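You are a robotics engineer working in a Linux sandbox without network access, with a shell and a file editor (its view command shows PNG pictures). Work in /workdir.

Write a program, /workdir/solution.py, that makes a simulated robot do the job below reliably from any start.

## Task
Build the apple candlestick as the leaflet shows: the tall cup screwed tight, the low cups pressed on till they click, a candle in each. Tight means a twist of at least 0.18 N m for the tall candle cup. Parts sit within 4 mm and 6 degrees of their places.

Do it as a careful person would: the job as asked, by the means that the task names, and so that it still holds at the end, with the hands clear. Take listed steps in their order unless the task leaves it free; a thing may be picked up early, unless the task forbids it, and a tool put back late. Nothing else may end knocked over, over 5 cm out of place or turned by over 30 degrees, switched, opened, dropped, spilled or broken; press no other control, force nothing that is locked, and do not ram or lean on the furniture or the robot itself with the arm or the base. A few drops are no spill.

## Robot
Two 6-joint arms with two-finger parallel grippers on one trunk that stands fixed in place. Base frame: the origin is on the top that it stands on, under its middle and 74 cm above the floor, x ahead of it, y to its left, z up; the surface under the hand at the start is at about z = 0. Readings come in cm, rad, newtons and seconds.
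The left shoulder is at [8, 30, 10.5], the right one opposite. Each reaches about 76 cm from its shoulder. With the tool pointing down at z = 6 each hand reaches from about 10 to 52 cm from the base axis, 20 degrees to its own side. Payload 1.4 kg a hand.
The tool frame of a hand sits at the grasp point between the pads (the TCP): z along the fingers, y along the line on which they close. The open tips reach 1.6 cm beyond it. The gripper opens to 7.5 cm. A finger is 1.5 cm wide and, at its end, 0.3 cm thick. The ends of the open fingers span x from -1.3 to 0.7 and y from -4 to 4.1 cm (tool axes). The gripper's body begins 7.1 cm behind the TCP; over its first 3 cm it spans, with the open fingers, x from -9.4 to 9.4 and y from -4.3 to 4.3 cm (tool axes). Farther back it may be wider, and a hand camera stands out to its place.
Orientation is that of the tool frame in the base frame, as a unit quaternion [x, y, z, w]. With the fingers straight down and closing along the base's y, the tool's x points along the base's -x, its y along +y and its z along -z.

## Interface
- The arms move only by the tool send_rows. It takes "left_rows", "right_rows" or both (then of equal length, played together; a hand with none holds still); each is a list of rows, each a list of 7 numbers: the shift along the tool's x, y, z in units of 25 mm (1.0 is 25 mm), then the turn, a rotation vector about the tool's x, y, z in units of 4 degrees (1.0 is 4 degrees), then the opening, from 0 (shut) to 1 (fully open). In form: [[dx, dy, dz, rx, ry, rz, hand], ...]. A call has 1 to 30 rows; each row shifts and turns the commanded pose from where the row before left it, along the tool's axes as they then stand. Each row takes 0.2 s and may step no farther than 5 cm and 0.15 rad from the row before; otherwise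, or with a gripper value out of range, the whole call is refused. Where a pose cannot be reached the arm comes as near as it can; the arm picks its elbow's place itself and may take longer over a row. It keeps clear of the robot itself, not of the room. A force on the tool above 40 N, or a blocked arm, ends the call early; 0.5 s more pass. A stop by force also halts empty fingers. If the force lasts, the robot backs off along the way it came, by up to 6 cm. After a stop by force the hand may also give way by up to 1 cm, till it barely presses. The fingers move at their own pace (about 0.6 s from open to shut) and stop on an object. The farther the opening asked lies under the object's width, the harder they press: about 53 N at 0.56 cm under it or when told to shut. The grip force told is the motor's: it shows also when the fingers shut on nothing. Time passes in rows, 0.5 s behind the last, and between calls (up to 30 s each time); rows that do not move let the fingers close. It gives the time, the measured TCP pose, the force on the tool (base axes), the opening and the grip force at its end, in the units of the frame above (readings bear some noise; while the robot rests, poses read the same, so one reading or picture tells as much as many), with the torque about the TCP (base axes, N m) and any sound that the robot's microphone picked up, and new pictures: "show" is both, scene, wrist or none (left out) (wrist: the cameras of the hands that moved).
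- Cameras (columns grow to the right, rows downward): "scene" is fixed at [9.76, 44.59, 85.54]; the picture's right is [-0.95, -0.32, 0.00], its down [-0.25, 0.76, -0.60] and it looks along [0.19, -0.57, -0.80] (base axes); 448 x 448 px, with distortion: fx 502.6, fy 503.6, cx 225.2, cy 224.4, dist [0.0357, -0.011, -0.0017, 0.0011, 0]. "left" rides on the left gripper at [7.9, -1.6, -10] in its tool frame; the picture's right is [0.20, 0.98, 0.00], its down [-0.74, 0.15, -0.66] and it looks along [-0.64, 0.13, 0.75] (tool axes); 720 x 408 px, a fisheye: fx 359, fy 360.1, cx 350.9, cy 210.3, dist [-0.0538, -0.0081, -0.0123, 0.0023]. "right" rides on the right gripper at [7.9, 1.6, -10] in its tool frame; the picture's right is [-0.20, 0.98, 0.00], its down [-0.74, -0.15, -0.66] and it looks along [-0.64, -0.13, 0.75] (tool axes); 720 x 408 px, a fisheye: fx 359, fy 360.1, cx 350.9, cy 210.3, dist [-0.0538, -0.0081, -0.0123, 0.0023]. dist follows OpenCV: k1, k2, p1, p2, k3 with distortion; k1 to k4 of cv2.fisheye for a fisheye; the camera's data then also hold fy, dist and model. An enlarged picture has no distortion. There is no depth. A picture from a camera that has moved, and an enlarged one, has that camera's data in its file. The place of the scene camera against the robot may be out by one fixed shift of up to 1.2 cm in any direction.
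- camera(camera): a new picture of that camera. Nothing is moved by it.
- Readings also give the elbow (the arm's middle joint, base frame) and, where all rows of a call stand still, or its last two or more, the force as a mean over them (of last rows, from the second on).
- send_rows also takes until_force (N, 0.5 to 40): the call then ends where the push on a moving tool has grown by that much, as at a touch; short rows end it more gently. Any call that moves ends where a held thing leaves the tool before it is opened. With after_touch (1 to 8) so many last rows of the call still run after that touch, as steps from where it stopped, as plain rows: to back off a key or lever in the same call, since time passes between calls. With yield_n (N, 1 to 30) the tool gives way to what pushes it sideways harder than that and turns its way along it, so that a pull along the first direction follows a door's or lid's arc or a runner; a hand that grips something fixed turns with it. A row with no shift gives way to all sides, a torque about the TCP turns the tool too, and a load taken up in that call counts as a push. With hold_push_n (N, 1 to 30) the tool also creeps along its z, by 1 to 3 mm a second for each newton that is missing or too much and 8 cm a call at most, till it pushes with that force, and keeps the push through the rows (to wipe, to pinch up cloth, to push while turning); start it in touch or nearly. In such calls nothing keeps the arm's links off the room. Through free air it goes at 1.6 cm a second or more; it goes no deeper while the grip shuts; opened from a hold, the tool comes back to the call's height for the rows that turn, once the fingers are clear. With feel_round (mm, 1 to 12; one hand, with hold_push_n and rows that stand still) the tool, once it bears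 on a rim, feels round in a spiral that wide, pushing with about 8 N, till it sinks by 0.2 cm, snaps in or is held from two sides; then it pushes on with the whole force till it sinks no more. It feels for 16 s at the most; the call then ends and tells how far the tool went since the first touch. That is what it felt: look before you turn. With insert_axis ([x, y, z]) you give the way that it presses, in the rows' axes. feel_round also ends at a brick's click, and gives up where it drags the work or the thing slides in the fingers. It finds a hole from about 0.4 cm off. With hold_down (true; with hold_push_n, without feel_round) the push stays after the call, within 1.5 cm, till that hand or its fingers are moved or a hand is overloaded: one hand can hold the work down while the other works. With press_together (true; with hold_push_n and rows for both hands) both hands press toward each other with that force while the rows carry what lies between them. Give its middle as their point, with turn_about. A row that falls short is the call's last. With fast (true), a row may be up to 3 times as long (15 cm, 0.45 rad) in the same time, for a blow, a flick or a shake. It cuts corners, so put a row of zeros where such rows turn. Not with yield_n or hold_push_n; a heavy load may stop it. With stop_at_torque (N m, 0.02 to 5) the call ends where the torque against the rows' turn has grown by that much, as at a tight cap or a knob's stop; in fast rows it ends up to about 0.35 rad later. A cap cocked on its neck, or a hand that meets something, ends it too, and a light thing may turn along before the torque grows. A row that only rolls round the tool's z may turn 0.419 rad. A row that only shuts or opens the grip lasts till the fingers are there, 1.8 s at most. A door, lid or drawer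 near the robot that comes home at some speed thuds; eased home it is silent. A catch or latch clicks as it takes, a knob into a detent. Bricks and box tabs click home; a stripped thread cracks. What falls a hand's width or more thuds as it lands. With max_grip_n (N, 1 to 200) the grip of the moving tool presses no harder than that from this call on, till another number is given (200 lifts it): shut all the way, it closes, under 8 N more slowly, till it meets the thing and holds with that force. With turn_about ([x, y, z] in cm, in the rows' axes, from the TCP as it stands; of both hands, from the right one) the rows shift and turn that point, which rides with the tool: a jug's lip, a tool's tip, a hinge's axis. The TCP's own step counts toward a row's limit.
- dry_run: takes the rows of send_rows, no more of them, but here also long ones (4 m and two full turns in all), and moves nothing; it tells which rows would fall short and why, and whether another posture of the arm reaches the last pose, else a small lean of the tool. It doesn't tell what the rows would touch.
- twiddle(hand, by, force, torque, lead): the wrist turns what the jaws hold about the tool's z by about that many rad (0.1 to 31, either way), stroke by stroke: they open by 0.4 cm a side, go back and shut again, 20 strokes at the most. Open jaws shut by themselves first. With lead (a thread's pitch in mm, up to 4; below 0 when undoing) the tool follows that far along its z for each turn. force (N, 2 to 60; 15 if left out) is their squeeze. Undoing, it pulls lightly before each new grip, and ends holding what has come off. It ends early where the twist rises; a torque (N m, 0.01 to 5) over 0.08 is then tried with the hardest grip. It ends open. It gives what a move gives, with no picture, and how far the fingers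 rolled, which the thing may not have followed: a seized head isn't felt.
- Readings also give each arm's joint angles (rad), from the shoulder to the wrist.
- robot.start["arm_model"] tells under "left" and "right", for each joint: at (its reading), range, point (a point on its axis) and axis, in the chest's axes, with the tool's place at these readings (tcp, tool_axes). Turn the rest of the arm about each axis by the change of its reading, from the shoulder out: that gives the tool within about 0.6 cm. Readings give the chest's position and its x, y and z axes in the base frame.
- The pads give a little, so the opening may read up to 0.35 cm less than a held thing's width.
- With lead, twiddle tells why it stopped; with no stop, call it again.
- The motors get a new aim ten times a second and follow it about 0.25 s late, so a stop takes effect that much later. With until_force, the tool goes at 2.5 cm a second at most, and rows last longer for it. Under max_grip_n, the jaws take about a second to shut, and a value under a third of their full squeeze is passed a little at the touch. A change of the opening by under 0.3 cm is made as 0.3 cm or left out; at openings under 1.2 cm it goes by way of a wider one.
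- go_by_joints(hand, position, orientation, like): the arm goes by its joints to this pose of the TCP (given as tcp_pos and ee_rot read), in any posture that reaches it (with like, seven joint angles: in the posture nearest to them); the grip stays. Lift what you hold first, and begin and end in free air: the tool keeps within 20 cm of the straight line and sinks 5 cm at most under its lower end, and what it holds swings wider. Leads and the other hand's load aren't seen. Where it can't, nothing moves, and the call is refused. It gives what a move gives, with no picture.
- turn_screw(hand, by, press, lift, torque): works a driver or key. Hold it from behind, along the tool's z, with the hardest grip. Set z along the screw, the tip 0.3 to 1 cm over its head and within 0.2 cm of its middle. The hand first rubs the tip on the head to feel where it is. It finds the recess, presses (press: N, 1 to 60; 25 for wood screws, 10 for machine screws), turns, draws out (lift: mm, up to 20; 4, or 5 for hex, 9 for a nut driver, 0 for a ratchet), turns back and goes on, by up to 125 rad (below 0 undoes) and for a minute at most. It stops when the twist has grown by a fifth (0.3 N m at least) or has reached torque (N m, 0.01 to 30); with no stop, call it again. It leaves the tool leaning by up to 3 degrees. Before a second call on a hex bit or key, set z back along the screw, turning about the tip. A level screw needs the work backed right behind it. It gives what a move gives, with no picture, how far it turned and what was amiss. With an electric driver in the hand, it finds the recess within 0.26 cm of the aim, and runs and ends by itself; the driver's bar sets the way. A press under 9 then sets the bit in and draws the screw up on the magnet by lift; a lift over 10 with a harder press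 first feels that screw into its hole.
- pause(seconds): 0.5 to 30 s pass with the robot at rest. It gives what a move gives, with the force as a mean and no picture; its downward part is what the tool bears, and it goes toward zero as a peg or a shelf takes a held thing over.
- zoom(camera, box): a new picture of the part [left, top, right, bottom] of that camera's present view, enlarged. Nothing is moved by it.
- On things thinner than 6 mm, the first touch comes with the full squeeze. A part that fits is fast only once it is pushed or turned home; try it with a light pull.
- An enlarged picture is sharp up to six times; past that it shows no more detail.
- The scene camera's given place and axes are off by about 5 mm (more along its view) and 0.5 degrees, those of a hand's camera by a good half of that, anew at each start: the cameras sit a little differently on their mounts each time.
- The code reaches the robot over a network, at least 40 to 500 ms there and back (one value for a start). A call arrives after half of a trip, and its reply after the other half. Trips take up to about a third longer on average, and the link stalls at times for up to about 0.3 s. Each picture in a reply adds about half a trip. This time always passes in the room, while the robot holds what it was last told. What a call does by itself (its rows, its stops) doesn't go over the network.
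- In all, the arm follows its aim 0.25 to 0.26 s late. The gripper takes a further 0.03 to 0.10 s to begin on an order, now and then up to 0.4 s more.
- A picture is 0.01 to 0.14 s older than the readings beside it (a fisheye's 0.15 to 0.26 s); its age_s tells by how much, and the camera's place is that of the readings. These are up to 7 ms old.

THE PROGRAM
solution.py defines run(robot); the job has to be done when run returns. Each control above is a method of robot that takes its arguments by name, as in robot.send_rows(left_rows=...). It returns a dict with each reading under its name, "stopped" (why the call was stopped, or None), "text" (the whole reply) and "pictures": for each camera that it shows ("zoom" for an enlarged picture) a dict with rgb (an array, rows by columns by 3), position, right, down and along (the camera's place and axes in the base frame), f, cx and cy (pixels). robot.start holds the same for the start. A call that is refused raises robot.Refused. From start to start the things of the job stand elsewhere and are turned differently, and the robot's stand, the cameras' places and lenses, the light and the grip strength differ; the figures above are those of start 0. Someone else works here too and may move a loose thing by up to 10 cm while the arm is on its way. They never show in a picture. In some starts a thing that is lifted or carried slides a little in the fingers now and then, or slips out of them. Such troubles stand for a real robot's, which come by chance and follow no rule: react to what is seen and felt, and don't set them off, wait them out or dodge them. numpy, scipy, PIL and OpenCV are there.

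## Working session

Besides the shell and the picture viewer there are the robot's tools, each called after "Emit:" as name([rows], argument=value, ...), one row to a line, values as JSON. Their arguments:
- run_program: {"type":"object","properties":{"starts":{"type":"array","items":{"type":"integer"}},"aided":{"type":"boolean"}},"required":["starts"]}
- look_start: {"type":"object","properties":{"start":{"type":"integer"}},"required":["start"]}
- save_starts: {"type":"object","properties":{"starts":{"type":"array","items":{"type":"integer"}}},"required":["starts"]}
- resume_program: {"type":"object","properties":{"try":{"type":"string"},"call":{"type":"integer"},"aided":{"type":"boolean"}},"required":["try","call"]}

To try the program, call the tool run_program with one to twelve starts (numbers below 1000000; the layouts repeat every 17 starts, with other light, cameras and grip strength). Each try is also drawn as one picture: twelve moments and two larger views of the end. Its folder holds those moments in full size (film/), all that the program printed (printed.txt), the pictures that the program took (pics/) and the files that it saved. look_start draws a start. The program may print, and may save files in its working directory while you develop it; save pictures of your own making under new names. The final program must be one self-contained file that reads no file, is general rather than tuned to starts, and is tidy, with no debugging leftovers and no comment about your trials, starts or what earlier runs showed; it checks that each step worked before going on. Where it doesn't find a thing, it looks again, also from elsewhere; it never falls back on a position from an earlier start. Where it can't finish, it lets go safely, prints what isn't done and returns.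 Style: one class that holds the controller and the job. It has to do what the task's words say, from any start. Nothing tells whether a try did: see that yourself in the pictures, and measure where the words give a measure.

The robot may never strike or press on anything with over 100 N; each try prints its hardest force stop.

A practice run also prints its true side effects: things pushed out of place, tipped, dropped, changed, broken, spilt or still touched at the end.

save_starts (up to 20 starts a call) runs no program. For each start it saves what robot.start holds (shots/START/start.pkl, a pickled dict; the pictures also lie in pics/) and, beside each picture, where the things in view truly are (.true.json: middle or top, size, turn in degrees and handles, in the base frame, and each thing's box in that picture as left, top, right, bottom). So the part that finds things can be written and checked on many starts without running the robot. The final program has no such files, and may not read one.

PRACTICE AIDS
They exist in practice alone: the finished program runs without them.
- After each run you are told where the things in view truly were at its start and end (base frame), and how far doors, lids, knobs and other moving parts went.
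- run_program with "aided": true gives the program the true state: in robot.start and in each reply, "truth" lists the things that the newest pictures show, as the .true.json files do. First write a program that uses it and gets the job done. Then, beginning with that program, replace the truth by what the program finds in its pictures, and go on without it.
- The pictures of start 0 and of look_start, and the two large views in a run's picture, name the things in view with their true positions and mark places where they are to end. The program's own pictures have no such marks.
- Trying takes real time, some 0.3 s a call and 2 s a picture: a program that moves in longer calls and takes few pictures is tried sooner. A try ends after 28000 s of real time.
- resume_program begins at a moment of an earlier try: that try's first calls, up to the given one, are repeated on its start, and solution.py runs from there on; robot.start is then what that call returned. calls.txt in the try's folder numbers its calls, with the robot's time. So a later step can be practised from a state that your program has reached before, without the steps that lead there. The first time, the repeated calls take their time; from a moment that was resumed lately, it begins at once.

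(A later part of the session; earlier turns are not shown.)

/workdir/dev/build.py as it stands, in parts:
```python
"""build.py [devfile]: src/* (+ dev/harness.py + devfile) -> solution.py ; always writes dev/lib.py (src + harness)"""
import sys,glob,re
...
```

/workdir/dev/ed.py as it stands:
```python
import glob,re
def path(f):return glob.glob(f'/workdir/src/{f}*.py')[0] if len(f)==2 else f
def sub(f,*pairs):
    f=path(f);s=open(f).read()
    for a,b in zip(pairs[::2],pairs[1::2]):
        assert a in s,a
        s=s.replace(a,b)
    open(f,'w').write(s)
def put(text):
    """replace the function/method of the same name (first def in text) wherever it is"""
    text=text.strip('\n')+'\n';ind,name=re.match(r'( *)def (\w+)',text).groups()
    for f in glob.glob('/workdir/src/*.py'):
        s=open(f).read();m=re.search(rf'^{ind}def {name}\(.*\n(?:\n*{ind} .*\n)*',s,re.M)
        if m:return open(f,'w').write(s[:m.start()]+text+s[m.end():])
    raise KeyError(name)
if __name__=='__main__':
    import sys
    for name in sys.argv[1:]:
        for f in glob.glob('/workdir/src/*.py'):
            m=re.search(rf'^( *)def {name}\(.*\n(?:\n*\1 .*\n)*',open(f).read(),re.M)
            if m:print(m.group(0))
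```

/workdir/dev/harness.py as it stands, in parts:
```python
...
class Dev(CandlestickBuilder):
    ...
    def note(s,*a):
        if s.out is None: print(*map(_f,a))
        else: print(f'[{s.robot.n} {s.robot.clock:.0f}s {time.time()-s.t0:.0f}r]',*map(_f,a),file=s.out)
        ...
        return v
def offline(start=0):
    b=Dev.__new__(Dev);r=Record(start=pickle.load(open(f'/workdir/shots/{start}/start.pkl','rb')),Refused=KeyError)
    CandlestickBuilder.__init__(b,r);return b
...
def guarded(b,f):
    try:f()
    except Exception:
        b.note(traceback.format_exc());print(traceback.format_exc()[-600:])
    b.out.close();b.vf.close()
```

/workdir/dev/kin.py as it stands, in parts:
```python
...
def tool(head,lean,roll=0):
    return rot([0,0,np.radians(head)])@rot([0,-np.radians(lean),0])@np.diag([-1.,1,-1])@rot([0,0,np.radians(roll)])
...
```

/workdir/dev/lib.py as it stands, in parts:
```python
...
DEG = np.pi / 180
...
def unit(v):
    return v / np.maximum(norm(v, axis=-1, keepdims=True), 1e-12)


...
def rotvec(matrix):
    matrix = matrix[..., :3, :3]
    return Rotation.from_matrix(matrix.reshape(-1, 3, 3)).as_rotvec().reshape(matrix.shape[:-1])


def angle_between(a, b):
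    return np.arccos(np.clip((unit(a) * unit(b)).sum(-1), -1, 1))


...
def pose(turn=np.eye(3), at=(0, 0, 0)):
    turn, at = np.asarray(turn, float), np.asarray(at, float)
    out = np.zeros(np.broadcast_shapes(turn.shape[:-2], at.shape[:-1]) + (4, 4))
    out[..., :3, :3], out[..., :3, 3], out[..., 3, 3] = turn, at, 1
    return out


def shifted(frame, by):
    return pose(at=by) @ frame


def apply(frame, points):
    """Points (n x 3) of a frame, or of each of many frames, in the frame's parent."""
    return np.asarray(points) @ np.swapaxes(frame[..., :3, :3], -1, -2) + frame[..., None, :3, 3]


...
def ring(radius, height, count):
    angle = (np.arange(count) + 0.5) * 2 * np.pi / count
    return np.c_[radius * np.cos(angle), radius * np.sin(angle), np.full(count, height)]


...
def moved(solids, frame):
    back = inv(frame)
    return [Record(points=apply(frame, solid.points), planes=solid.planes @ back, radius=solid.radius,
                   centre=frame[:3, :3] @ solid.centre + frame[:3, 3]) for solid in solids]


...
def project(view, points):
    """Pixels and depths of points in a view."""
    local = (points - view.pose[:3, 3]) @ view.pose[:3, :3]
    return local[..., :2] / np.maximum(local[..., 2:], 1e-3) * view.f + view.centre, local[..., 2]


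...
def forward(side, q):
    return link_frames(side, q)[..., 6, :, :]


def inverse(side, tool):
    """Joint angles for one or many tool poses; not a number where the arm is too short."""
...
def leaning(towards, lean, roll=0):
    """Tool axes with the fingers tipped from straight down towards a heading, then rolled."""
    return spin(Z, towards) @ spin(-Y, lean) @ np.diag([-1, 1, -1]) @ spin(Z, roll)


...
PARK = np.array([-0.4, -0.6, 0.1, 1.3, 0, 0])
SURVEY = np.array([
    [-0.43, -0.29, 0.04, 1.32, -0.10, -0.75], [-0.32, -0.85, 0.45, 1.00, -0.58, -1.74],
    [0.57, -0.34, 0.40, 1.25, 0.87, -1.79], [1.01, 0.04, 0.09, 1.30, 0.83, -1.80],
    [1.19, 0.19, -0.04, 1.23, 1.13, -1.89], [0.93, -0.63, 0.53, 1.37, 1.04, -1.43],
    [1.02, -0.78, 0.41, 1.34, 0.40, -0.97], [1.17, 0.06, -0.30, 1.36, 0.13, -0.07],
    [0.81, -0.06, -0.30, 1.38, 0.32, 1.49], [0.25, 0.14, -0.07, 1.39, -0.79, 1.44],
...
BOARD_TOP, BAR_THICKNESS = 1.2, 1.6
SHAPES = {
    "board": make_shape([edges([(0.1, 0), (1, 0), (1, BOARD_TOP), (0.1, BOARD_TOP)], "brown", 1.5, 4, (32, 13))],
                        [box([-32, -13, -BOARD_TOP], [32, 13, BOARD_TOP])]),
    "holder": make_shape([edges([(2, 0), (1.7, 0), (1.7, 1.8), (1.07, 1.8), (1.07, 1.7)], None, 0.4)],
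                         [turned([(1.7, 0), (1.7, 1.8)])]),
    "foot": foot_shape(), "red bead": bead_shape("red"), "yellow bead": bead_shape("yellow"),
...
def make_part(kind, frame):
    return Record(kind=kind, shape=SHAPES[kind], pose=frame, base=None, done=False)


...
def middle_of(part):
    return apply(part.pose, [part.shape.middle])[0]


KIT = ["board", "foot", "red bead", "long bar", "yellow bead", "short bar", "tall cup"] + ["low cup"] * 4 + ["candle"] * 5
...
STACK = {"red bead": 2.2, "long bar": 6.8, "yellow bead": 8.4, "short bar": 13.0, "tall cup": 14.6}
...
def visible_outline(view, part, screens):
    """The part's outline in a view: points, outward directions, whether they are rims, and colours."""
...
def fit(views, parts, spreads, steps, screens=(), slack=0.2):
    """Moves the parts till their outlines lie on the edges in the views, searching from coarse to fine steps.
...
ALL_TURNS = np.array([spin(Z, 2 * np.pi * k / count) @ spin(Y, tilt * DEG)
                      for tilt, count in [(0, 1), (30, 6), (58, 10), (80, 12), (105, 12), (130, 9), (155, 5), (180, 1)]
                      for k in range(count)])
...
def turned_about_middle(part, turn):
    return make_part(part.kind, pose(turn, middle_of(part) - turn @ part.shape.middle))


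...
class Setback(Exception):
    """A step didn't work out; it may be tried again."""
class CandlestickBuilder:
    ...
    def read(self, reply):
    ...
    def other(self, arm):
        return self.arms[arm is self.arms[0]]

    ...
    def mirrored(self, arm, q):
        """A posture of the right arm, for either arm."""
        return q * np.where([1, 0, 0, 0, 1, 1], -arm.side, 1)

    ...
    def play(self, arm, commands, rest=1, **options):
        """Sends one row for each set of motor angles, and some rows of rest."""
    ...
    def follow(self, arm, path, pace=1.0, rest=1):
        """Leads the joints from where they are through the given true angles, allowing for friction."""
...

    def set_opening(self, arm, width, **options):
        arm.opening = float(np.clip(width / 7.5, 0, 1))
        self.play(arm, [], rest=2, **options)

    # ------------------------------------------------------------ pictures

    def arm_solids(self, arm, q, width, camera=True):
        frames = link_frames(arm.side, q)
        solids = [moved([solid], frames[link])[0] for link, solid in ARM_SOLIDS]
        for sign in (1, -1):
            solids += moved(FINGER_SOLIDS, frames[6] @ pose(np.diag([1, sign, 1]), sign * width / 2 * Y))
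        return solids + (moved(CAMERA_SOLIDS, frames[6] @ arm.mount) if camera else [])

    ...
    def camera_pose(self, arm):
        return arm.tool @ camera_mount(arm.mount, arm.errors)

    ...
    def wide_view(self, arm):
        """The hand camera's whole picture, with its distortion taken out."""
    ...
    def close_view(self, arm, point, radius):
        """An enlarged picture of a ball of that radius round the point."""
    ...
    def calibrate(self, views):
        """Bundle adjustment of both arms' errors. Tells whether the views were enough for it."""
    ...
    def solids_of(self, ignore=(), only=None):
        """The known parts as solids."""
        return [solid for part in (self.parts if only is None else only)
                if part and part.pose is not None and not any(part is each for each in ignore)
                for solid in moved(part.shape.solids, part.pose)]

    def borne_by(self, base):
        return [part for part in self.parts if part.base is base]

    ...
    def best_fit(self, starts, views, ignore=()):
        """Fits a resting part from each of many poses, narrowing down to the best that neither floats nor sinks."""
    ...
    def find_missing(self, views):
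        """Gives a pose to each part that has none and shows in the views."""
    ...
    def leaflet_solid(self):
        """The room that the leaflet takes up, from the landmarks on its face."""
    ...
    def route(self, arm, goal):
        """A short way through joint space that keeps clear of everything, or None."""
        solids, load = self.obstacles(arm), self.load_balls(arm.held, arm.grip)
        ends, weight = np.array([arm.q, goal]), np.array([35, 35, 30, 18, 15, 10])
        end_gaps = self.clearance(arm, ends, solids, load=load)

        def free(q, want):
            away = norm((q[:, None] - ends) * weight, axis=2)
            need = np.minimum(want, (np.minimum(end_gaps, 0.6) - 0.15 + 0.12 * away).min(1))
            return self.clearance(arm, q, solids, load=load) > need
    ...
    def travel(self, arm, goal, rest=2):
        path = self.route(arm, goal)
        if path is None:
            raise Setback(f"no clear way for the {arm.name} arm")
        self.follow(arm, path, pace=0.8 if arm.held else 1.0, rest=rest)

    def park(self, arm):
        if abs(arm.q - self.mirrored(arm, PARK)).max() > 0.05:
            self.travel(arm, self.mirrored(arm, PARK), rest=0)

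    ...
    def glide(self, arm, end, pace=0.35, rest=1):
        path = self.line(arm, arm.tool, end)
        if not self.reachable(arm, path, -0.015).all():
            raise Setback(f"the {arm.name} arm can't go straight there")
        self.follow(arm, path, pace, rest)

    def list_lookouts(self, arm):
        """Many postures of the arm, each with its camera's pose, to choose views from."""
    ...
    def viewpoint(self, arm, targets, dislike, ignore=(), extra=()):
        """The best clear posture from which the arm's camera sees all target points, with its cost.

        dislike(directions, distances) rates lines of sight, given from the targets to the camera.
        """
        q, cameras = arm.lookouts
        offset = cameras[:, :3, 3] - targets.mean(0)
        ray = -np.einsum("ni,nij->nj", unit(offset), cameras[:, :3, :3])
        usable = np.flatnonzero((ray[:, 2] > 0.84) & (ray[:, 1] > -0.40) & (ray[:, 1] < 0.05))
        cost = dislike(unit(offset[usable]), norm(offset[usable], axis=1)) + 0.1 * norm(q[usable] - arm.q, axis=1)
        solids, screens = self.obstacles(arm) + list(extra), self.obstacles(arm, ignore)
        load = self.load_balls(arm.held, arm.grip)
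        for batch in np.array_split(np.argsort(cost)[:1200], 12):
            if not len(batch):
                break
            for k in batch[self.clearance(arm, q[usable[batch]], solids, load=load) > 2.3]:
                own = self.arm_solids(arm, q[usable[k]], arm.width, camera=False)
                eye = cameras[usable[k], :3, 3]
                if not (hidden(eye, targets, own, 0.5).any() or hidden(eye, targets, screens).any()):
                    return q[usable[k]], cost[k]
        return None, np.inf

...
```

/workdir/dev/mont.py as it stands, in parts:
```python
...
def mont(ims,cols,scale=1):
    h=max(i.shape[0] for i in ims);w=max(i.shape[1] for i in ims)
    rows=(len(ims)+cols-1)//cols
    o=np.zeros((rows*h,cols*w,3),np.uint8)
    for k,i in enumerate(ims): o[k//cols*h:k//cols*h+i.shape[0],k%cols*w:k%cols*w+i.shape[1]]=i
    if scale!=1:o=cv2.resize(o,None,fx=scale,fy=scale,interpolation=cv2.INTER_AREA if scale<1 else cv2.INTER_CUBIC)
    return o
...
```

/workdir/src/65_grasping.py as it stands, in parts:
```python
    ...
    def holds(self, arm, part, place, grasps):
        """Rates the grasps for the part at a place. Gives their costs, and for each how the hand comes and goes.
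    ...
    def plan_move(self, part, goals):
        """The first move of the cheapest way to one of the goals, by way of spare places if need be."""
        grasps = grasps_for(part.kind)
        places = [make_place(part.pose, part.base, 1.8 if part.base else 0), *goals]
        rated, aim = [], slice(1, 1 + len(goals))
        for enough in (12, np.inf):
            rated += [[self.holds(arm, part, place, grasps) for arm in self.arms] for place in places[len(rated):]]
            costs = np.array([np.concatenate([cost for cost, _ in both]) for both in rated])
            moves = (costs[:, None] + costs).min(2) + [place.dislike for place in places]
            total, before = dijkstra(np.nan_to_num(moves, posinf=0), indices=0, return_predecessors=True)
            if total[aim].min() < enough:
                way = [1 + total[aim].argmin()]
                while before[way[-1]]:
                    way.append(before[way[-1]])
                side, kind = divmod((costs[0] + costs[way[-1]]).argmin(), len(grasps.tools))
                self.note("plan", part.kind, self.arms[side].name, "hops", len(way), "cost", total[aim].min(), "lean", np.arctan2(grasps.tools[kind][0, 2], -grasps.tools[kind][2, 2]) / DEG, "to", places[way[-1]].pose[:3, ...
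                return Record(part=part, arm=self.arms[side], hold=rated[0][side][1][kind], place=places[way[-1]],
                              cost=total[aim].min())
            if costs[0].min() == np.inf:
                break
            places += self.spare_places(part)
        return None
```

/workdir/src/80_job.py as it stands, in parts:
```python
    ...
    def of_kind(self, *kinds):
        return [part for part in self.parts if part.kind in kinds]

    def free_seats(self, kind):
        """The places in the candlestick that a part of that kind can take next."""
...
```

```bash
cd /workdir
cat > src/62_looking.py <<'E'
    # ------------------------------------------------------------ close looks

    def relocate(self, part, frame):
        """Gives the part a new pose; what it bears goes along."""
        for each in self.borne_by(part):
            self.relocate(each, frame @ inv(part.pose) @ each.pose)
        part.pose = frame

    def views_of(self, arm, targets, radius, count, elevation, ignore=(), extra=(), across=None):
        """Close views of the target points from different sides; the last one looks across a direction if given."""
        self.set_opening(arm, 0)
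        centre, sides, stops = targets.mean(0), [] if across is None else [across], []

        def dislike(directions, distances):
            alike = sum(abs(unit(directions * [1, 1, 0.3]) @ unit(side * [1, 1, 0.3])) ** 2 for side in sides[-1:])
            return 2 * alike + 2 * abs(np.arcsin(directions[:, 2]) - elevation) + abs(distances - 14 - radius) / 15

        for _ in range(count):
            q = self.viewpoint(arm, targets, dislike, ignore, extra)
            if q is not None:
                stops.insert(0, q)
                sides.append((forward(arm.side, q) @ arm.mount)[:3, 3] - centre)
        views = []
        for q in stops:
            self.travel(arm, q)
            views.append(self.close_view(arm, centre, radius))
        return views

    def nearest_arm(self, point):
        return self.arms[int(point[1] < 0)]

    def inspect(self, part):
        """Looks closely at how a bead or cup lies."""
        middle = middle_of(part)
        arm = self.nearest_arm(middle)
        self.park(self.other(arm))
        views = self.views_of(arm, middle + ring(0.8, 0.5, 3), 4.5, 2, 45 * DEG, [part])
        found = self.best_fit([turned_about_middle(part, turn) for turn in ALL_TURNS], views, [part])
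        self.note("inspect", part.kind, found.scores, middle_of(found) - middle, "tilt", angle_between(found.pose[:3, 2], Z) / DEG); self.draw(views, [found])
        if found.score < 0.35:
            part.pose = None
            raise Setback(f"the {part.kind} isn't where it was")
        part.pose = found.pose

    def track(self, views, parts, spreads, slack=0.2, coarsest=0.16):
        """Copies of the parts, fitted to the views from their known poses."""
        screens, tries = self.solids_of(parts), []
        for first in (coarsest, coarsest / 2):
            copies = [make_part(part.kind, part.pose) for part in parts]
            result = fit(views, copies, spreads, [first, *np.geomspace(first, 0.02, 5)], screens, slack)
            tries.append((copies, result))
        copies, result = max(tries, key=lambda each: sum(part.score for part in each[0]))
        self.note("track", *[(p.kind, p.scores, p.counts.astype(int), middle_of(p) - middle_of(o), rotvec(p.pose @ inv(o.pose)) / DEG) for p, o in zip(copies, parts)]); self.draw(result.views, copies, screens)
        return copies

E
cat > src/70_handling.py <<'E'
    # ------------------------------------------------------------ handling

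    def settle(self, arm, tool, tolerance, point=np.zeros(3)):
        """Glides to a pose and tries a few times to get a point of the tool within the tolerance."""
        for _ in range(6):
            self.glide(arm, tool, pace=0.25)
            miss = (apply(arm.tool, [point]) - apply(tool, [point]))[0]
            self.note("  settle", miss)
            if norm(miss * [1, 1, 0.6]) < tolerance:
                break

    def pick(self, arm, part, hold):
        """Takes the part, correcting the grasp by sight on the way in, and lifts it clear."""
        self.park(self.other(arm))
        grip = inv(hold.tool) @ part.pose
        self.set_opening(arm, hold.opening)
        self.travel(arm, inverse(arm.side, shifted(hold.tool, hold.way)))
        turns = {"bead": [0.02] * 3, "bar": [0.01, 0.01, 0.1], "cup": [0.05] * 3, "candle": [0.02] * 3}[part.kind.split()[-1]]
        for share, spread in ((0.45, 0.6), (0, 0.25)):
            view = self.close_view(arm, middle_of(part), part.shape.radius + 2)
            seen, = self.track([view], [part], [[spread] * 3 + turns], slack=0.01, coarsest=0.4 * spread)
            if seen.score < 0.35:
                part.pose = None
                raise Setback(f"the {part.kind} isn't where it was")
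            part.pose = seen.pose
            self.settle(arm, shifted(part.pose @ inv(grip), share * hold.way), 0.18 + 0.4 * share)
        self.set_opening(arm, 0)
        self.note("gripped", arm.width, hold.width)
        if abs(arm.width - hold.width + 0.1) > 0.4:
            self.let_go(arm, hold)
            raise Setback(f"the fingers missed the {part.kind}")
        rise = 3.3 if part.base else 3.0
        arm.held, arm.grip, part.base = part, inv(arm.tool) @ part.pose, None
        self.glide(arm, shifted(arm.tool, rise * Z))
        self.check_grip(arm)

    def check_grip(self, arm):
        """Sees how the held part sits in the fingers."""
        part = arm.held
        view = self.close_view(arm, middle_of(part), part.shape.radius + 1.5)
        seen, = self.track([view], [part], [[0.3] * 3 + [0.12] * 3], slack=0.01)
        part.pose, arm.grip = seen.pose, inv(arm.tool) @ seen.pose

    def let_go(self, arm, hold):
        arm.held = None
        self.set_opening(arm, hold.opening)
        self.glide(arm, shifted(arm.tool, hold.way), rest=0)

    def compare(self, arm, base, views, spread):
        """Measures the held part against its base, and updates both the grip and the base's pose."""
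        part = arm.held
        views = [self.close_view(arm, part.pose[:3, 3], 5.5)] + views
        held, below = self.track(views, [part, base], np.array([[1, 1, 1, 0.25, 0.25, 0.25], [1, 1, 1, 0.03, 0.03, 0.15]]) * spread,
                                 slack=[0.03] + [0.3] * (len(views) - 1), coarsest=0.16)
        part.pose, arm.grip = held.pose, inv(arm.tool) @ held.pose
        self.relocate(base, below.pose)

    def line_up(self, arm, place, hold):
        """Brings the held part just over its base, by the sight of both hands. Gives its seat in the base's frame."""
        part, base, watcher = arm.held, place.base, self.other(arm)
        seat = inv(base.pose) @ hold.tool @ arm.grip

        def over(height):
            return shifted(base.pose @ seat, height * base.pose[:3, 2]) @ inv(arm.grip)

        self.travel(arm, inverse(arm.side, over(place.rise)))
        mouth = place.pose[:3, 3] + place.entry * Z
        swept = self.arm_solids(arm, inverse(arm.side, hold.tool), hold.opening) + moved(part.shape.solids, place.pose)
        views = self.views_of(watcher, mouth + np.outer([0.1, 1.2], Z), 7, 2, 15 * DEG, [base, part], swept,
                              across=self.camera_pose(arm)[:3, 3] - mouth)
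        self.compare(arm, base, views, 0.5)
        for _ in range(4):
            self.settle(arm, over(place.entry + 0.3), 0.09, arm.grip[:3, 3])
            self.compare(arm, base, [self.close_view(watcher, mouth, 7)], 0.1)
            miss = inv(base.pose @ seat) @ part.pose
            self.note("lined up", miss[:3, 3] - place.entry * Z, rotvec(miss) / DEG)
            if norm(miss[:2, 3]) < 0.12:
                break
        self.glide(arm, over(max(place.entry - 1.8, 0)), pace=0.15)
        self.note("down", (inv(base.pose @ seat) @ part.pose)[:3, 3] - place.entry * Z, arm.force)
        self.compare(arm, base, [self.close_view(watcher, mouth, 7)], 0.2)
        self.note("seen", (inv(base.pose @ seat) @ part.pose)[:3, 3] - place.entry * Z, arm.force)
        if (inv(base.pose @ seat) @ part.pose)[2, 3] < place.entry - 1.4:
            self.glide(arm, over(0), pace=0.2)
            self.note("seated", (inv(base.pose @ seat) @ part.pose)[:3, 3], arm.force)
            self.let_go(arm, hold)
            part.base, part.done = base, True
            part.pose = base.pose @ pose(seat[:3, :3], STACK[part.kind] * Z)
        else:
            raise Setback("stuck")

    def hold_at(self, arm, place):
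        """How the hand puts its part at the place, given how it really holds it."""
        grasp = Record(tools=inv(arm.grip)[None], widths=np.array([arm.width + 0.1]), dislikes=np.zeros(1))
        costs, ways = self.holds(arm, arm.held, place, grasp)
        return costs[0], ways.get(0)

E
cat >> src/80_job.py <<'E'
    def survey(self):
        views = []
        for arm in self.arms:
            for q in SURVEY:
                self.follow(arm, self.mirrored(arm, q), rest=3)
                views.append(self.wide_view(arm))
            self.follow(arm, self.mirrored(arm, PARK))
        return views

    def get_ready(self):
        for arm in self.arms:
            raised = pose(leaning(0, 20 * DEG), [*arm.tool[:2, 3], 20])
            self.follow(arm, [inverse(arm.side, raised), self.mirrored(arm, PARK)])
            self.set_opening(arm, 0)
        views = self.survey()
        self.calibrate(views)
        for arm in self.arms:
            self.list_lookouts(arm)
        self.furniture += self.leaflet_solid()
        self.find_missing(views)
        for candle in self.of_kind("candle"):
            candle.base = make_part("holder", pose(at=[*candle.pose[:2, 3], self.level + BOARD_TOP]))
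            self.parts.append(candle.base)

E
python3 - <<'E'
import sys;sys.path.insert(0,'dev')
from ed import *
sub('60','return q[usable[k]], cost[k]','return q[usable[k]]','return None, np.inf','return None',', with its cost.',', or None.')
put('''
    def set_opening(self, arm, width, **options):
        opening = float(np.clip(width / 7.5, 0, 1))
        if opening != arm.opening:
            arm.opening = opening
            self.play(arm, [], rest=2, **options)
''')
sub('dev/harness.py','def offline','''    def draw(s,views,parts,screens=()):
        if s.out is None:return
        for v in views:
            im=v.rgb[:,:,::-1].copy()
            for p in parts:
                oth=[x for q in parts if q is not p for x in moved(q.shape.solids,q.pose)]
                P,_,rim,_=visible_outline(v,p,oth+list(screens))
                for x in project(v,P)[0]:cv2.circle(im,tuple(int(t) for t in x*8),12,(255,0,255) if p is parts[0] else (255,255,0),-1,cv2.LINE_AA,3)
            cv2.imwrite(f'v{v.n}.jpg',upright(v,im))
    def save(s,tag=''):
        d={k:x for k,x in vars(s).items() if k not in('robot','out','vf','t0')}
        L=[vars(a).pop('lookouts') for a in s.arms];pickle.dump(d,open(f's{s.robot.n}.pkl','wb'))
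        for a,l in zip(s.arms,L):a.lookouts=l
        s.note('SAVED',tag)
    def load(s,run,n):
        vars(s).update(pickle.load(open(f'/workdir/runs/{run}/s{n}.pkl','rb')));s.robot.n=n
        for p in s.parts:p.shape=SHAPES[p.kind]
        for a in s.arms:s.list_lookouts(a)
        if s.out:s.read(s.robot.start)
def upright(v,a,size=720):
    up=v.pose[:3,:3].T@Z;ang=np.degrees(np.arctan2(up[0],-up[1]))
    M=cv2.getRotationMatrix2D((a.shape[1]/2,a.shape[0]/2),ang,size/max(a.shape[:2]));M[:,2]+=[size/2-a.shape[1]/2,size/2-a.shape[0]/2]
    a=cv2.warpAffine(a,M,(size,size));cv2.putText(a,f'{v.n}{v.arm.name[0]}',(10,50),0,1.6,(255,0,255),4);return a
def offline''')
E
cat > dev/v.py <<'E'
"""v.py run cols scale n..: montage of saved overlays"""
import sys,glob,cv2;sys.path.insert(0,'/workdir/dev')
from mont import mont
d=glob.glob(f'/workdir/runs/{sys.argv[1]}*')[0] if '_' not in sys.argv[1] else '/workdir/runs/'+sys.argv[1]
F=sorted(glob.glob(d+'/v*.jpg'),key=lambda f:int(f.split('/v')[-1][:-4]))
def ok(n):return len(sys.argv)<5 or any(int(a.split('-')[0])<=n<=int(a.split('-')[-1]) for a in sys.argv[4:])
cv2.imwrite('/workdir/pics/m.png',mont([cv2.imread(f) for f in F if ok(int(f.split('/v')[-1][:-4]))],int(sys.argv[2]),float(sys.argv[3])))
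E
cat > dev/t5.py <<'E'
def run(robot):
    b=Dev(robot)
    def job():
        b.get_ready()
        for kind in KIT[2:6]:
            b.save(kind);p=b.of_kind(kind)[0]
            if 'bead' in kind:b.inspect(p)
            m=b.plan_move(p,b.free_seats(kind));b.pick(m.arm,p,m.hold)
            c,h=b.hold_at(m.arm,m.place);b.note('hold',c);b.line_up(m.arm,m.place,h)
            b.park(b.other(m.arm));b.park(m.arm)
        b.save('tall')
    guarded(b,job)
E
python3 dev/build.py dev/t5.py
```

```text
(no output)
```

Emit:
run_program(starts=[1,8])

```text
start 1: the program ran to its end; ended at 441 s after 146 calls; force stops 0; side effects: stake long is still touched; picture: runs/013_start1/film.png
truly, at the start (base frame, cm): candlestick foot middle [38.0, -3.0, 9.1], turned -90.0 degrees; red apple bead middle [27.8, 24.4, 3.5], turned 93.0 degrees; long candle arm middle [44.5, 17.0, 2.5], turned -90.0 degrees; yellow apple bead middle [23.2, 10.9, 3.5], turned -153.0 degrees; short candle arm middle [37.5, 17.0, 2.5], turned -90.0 degrees; short candle middle [38.5, -17.0, 6.2], turned -90.0 degrees; short candle middle [38.5, -22.5, 6.2], turned -90.0 degrees; short candle middle [38.5, -28.0, 6.2], turned -94.0 degrees; short candle middle [44.5, -19.7, 6.2], turned -90.0 degrees; short candle middle [44.5, -25.2, 6.2], turned -90.0 degrees; tall candle cup middle [24.6, -30.9, 2.9], turned 57.0 degrees; low candle cup middle [33.0, -14.5, 2.9], turned -90.0 degrees; low candle cup middle [33.0, -21.5, 2.9], turned -90.0 degrees; low candle cup middle [26.8, -17.2, 2.9], turned -54.0 degrees; low candle cup middle [25.9, -8.3, 2.9], turned 136.0 degrees; candlestick work board middle [36.0, -3.0, 1.5], turned -90.0 degrees
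truly, at the end (base frame, cm): candlestick foot middle [38.0, -3.0, 9.1], turned -90.0 degrees; red apple bead middle [38.1, -3.0, 5.7], turned 77.0 degrees; long candle arm middle [38.0, -3.1, 16.9], turned -88.0 degrees; yellow apple bead middle [23.2, 10.9, 3.5], turned -153.0 degrees; short candle arm middle [37.5, 17.0, 2.5], turned -90.0 degrees; short candle middle [38.5, -17.0, 6.2], turned -90.0 degrees; short candle middle [38.5, -22.5, 6.2], turned -90.0 degrees; short candle middle [38.5, -28.1, 6.2], turned -94.0 degrees; short candle middle [44.5, -19.7, 6.2], turned -90.0 degrees; short candle middle [44.5, -25.2, 6.2], turned -90.0 degrees; tall candle cup middle [24.6, -30.9, 2.9], turned 57.0 degrees; low candle cup middle [33.0, -14.5, 2.9], turned -90.0 degrees; low candle cup middle [33.0, -21.5, 2.9], turned -90.0 degrees; low candle cup middle [26.8, -17.2, 2.9], turned -54.0 degrees; low candle cup middle [25.9, -8.3, 2.9], turned 136.0 degrees; candlestick work board middle [36.0, -3.0, 1.5], turned -90.0 degrees
Traceback (most recent call last):
  File "solution.py", line 1526, in guarded
    try:f()
        ~^^
  File "solution.py", line 1539, in job
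    c,h=b.hold_at(m.arm,m.place);b.note('hold',c);b.line_up(m.arm,m.place,h)
                                                  ~~~~~~~~~^^^^^^^^^^^^^^^^^
  File "solution.py", line 1400, in line_up
    raise Setback("stuck")
<run_path>.Setback: stuck

start 8: the program ran to its end; ended at 349 s after 117 calls; force stops 0; side effects: none; picture: runs/013_start8/film.png
truly, at the start (base frame, cm): candlestick foot middle [38.0, -3.0, 9.1], turned -90.0 degrees; red apple bead middle [25.0, 19.5, 3.5], turned -115.0 degrees; long candle arm middle [44.5, 17.0, 2.5], turned -90.0 degrees; yellow apple bead middle [28.5, 12.0, 3.5], turned -90.0 degrees; short candle arm middle [37.5, 17.0, 2.5], turned -90.0 degrees; short candle middle [38.5, -17.0, 6.2], turned -90.0 degrees; short candle middle [38.5, -22.5, 6.2], turned -90.0 degrees; short candle middle [38.5, -27.9, 6.2], turned -90.0 degrees; short candle middle [44.5, -19.7, 6.2], turned -90.0 degrees; short candle middle [44.5, -25.2, 6.2], turned -90.0 degrees; tall candle cup middle [25.0, -5.6, 2.9], turned -38.0 degrees; low candle cup middle [33.0, -14.5, 2.9], turned -90.0 degrees; low candle cup middle [33.0, -21.5, 2.9], turned -90.0 degrees; low candle cup middle [27.2, 4.8, 2.9], turned -150.0 degrees; low candle cup middle [20.9, -23.2, 1.7], turned 9.0 degrees; candlestick work board middle [36.0, -3.0, 1.5], turned -90.0 degrees
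truly, at the end (base frame, cm): candlestick foot middle [38.0, -3.0, 9.1], turned -90.0 degrees; red apple bead middle [37.9, -3.1, 5.7], turned 1.0 degrees; long candle arm middle [44.5, 17.0, 2.5], turned -90.0 degrees; yellow apple bead middle [28.5, 12.0, 3.5], turned -90.0 degrees; short candle arm middle [37.5, 17.0, 2.5], turned -90.0 degrees; short candle middle [38.5, -17.0, 6.2], turned -90.0 degrees; short candle middle [38.5, -22.5, 6.2], turned -90.0 degrees; short candle middle [38.6, -28.0, 6.2], turned -90.0 degrees; short candle middle [44.5, -19.7, 6.2], turned -90.0 degrees; short candle middle [44.5, -25.2, 6.2], turned -90.0 degrees; tall candle cup middle [25.0, -5.6, 2.9], turned -38.0 degrees; low candle cup middle [33.0, -14.5, 2.9], turned -90.0 degrees; low candle cup middle [33.0, -21.5, 2.9], turned -90.0 degrees; low candle cup middle [27.2, 4.8, 2.9], turned -150.0 degrees; low candle cup middle [20.9, -23.2, 1.7], turned 9.0 degrees; candlestick work board middle [36.0, -3.0, 1.5], turned -90.0 degrees
Traceback (most recent call last):
  File "solution.py", line 1526, in guarded
    try:f()
        ~^^
  File "solution.py", line 1538, in job
    m=b.plan_move(p,b.free_seats(kind));b.pick(m.arm,p,m.hold)
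                                        ~~~~~~^^^^^^^^^^^^^^^^
  File "solution.py", line 1334, in pick
    raise Setback(f"the {part.kind} isn't where it was")
<run_path>.Setback: the long bar isn't where it was
```

```bash
cd /workdir && wc -l src/*.py dev/*.py && ls runs
```

```text
    84 src/00_geometry.py
    79 src/05_solids.py
    88 src/10_kinematics.py
    46 src/15_robot_shape.py
   124 src/20_parts.py
   111 src/25_fitting.py
    89 src/30_search.py
    45 src/35_grasps.py
   153 src/40_motion.py
   121 src/50_calibration.py
   100 src/55_finding.py
   126 src/60_planning.py
    55 src/62_looking.py
    89 src/65_grasping.py
    97 src/70_handling.py
    48 src/80_job.py
    64 dev/ba.py
    10 dev/build.py
    21 dev/ed.py
    16 dev/f1.py
    28 dev/f2.py
    15 dev/f3.py
    22 dev/f4.py
    18 dev/f5.py
    34 dev/fitkin.py
    73 dev/harness.py
    39 dev/kin.py
  1529 dev/lib.py
    10 dev/mont.py
    38 dev/rect.py
    11 dev/show.py
    27 dev/t1.py
    45 dev/t2.py
    12 dev/t3.py
     7 dev/t4.py
    12 dev/t5.py
     7 dev/v.py
  3493 total
002_start5
003_start5
004_start3
004_start5
005_start2
006_start5
007_start5
007_start6
008_start6
009_start6
010_start6
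011_start0
011_start1
011_start10
011_start12
011_start14
011_start15
011_start2
011_start3
011_start4
011_start7
011_start8
011_start9
012_start7
013_start1
013_start8
```

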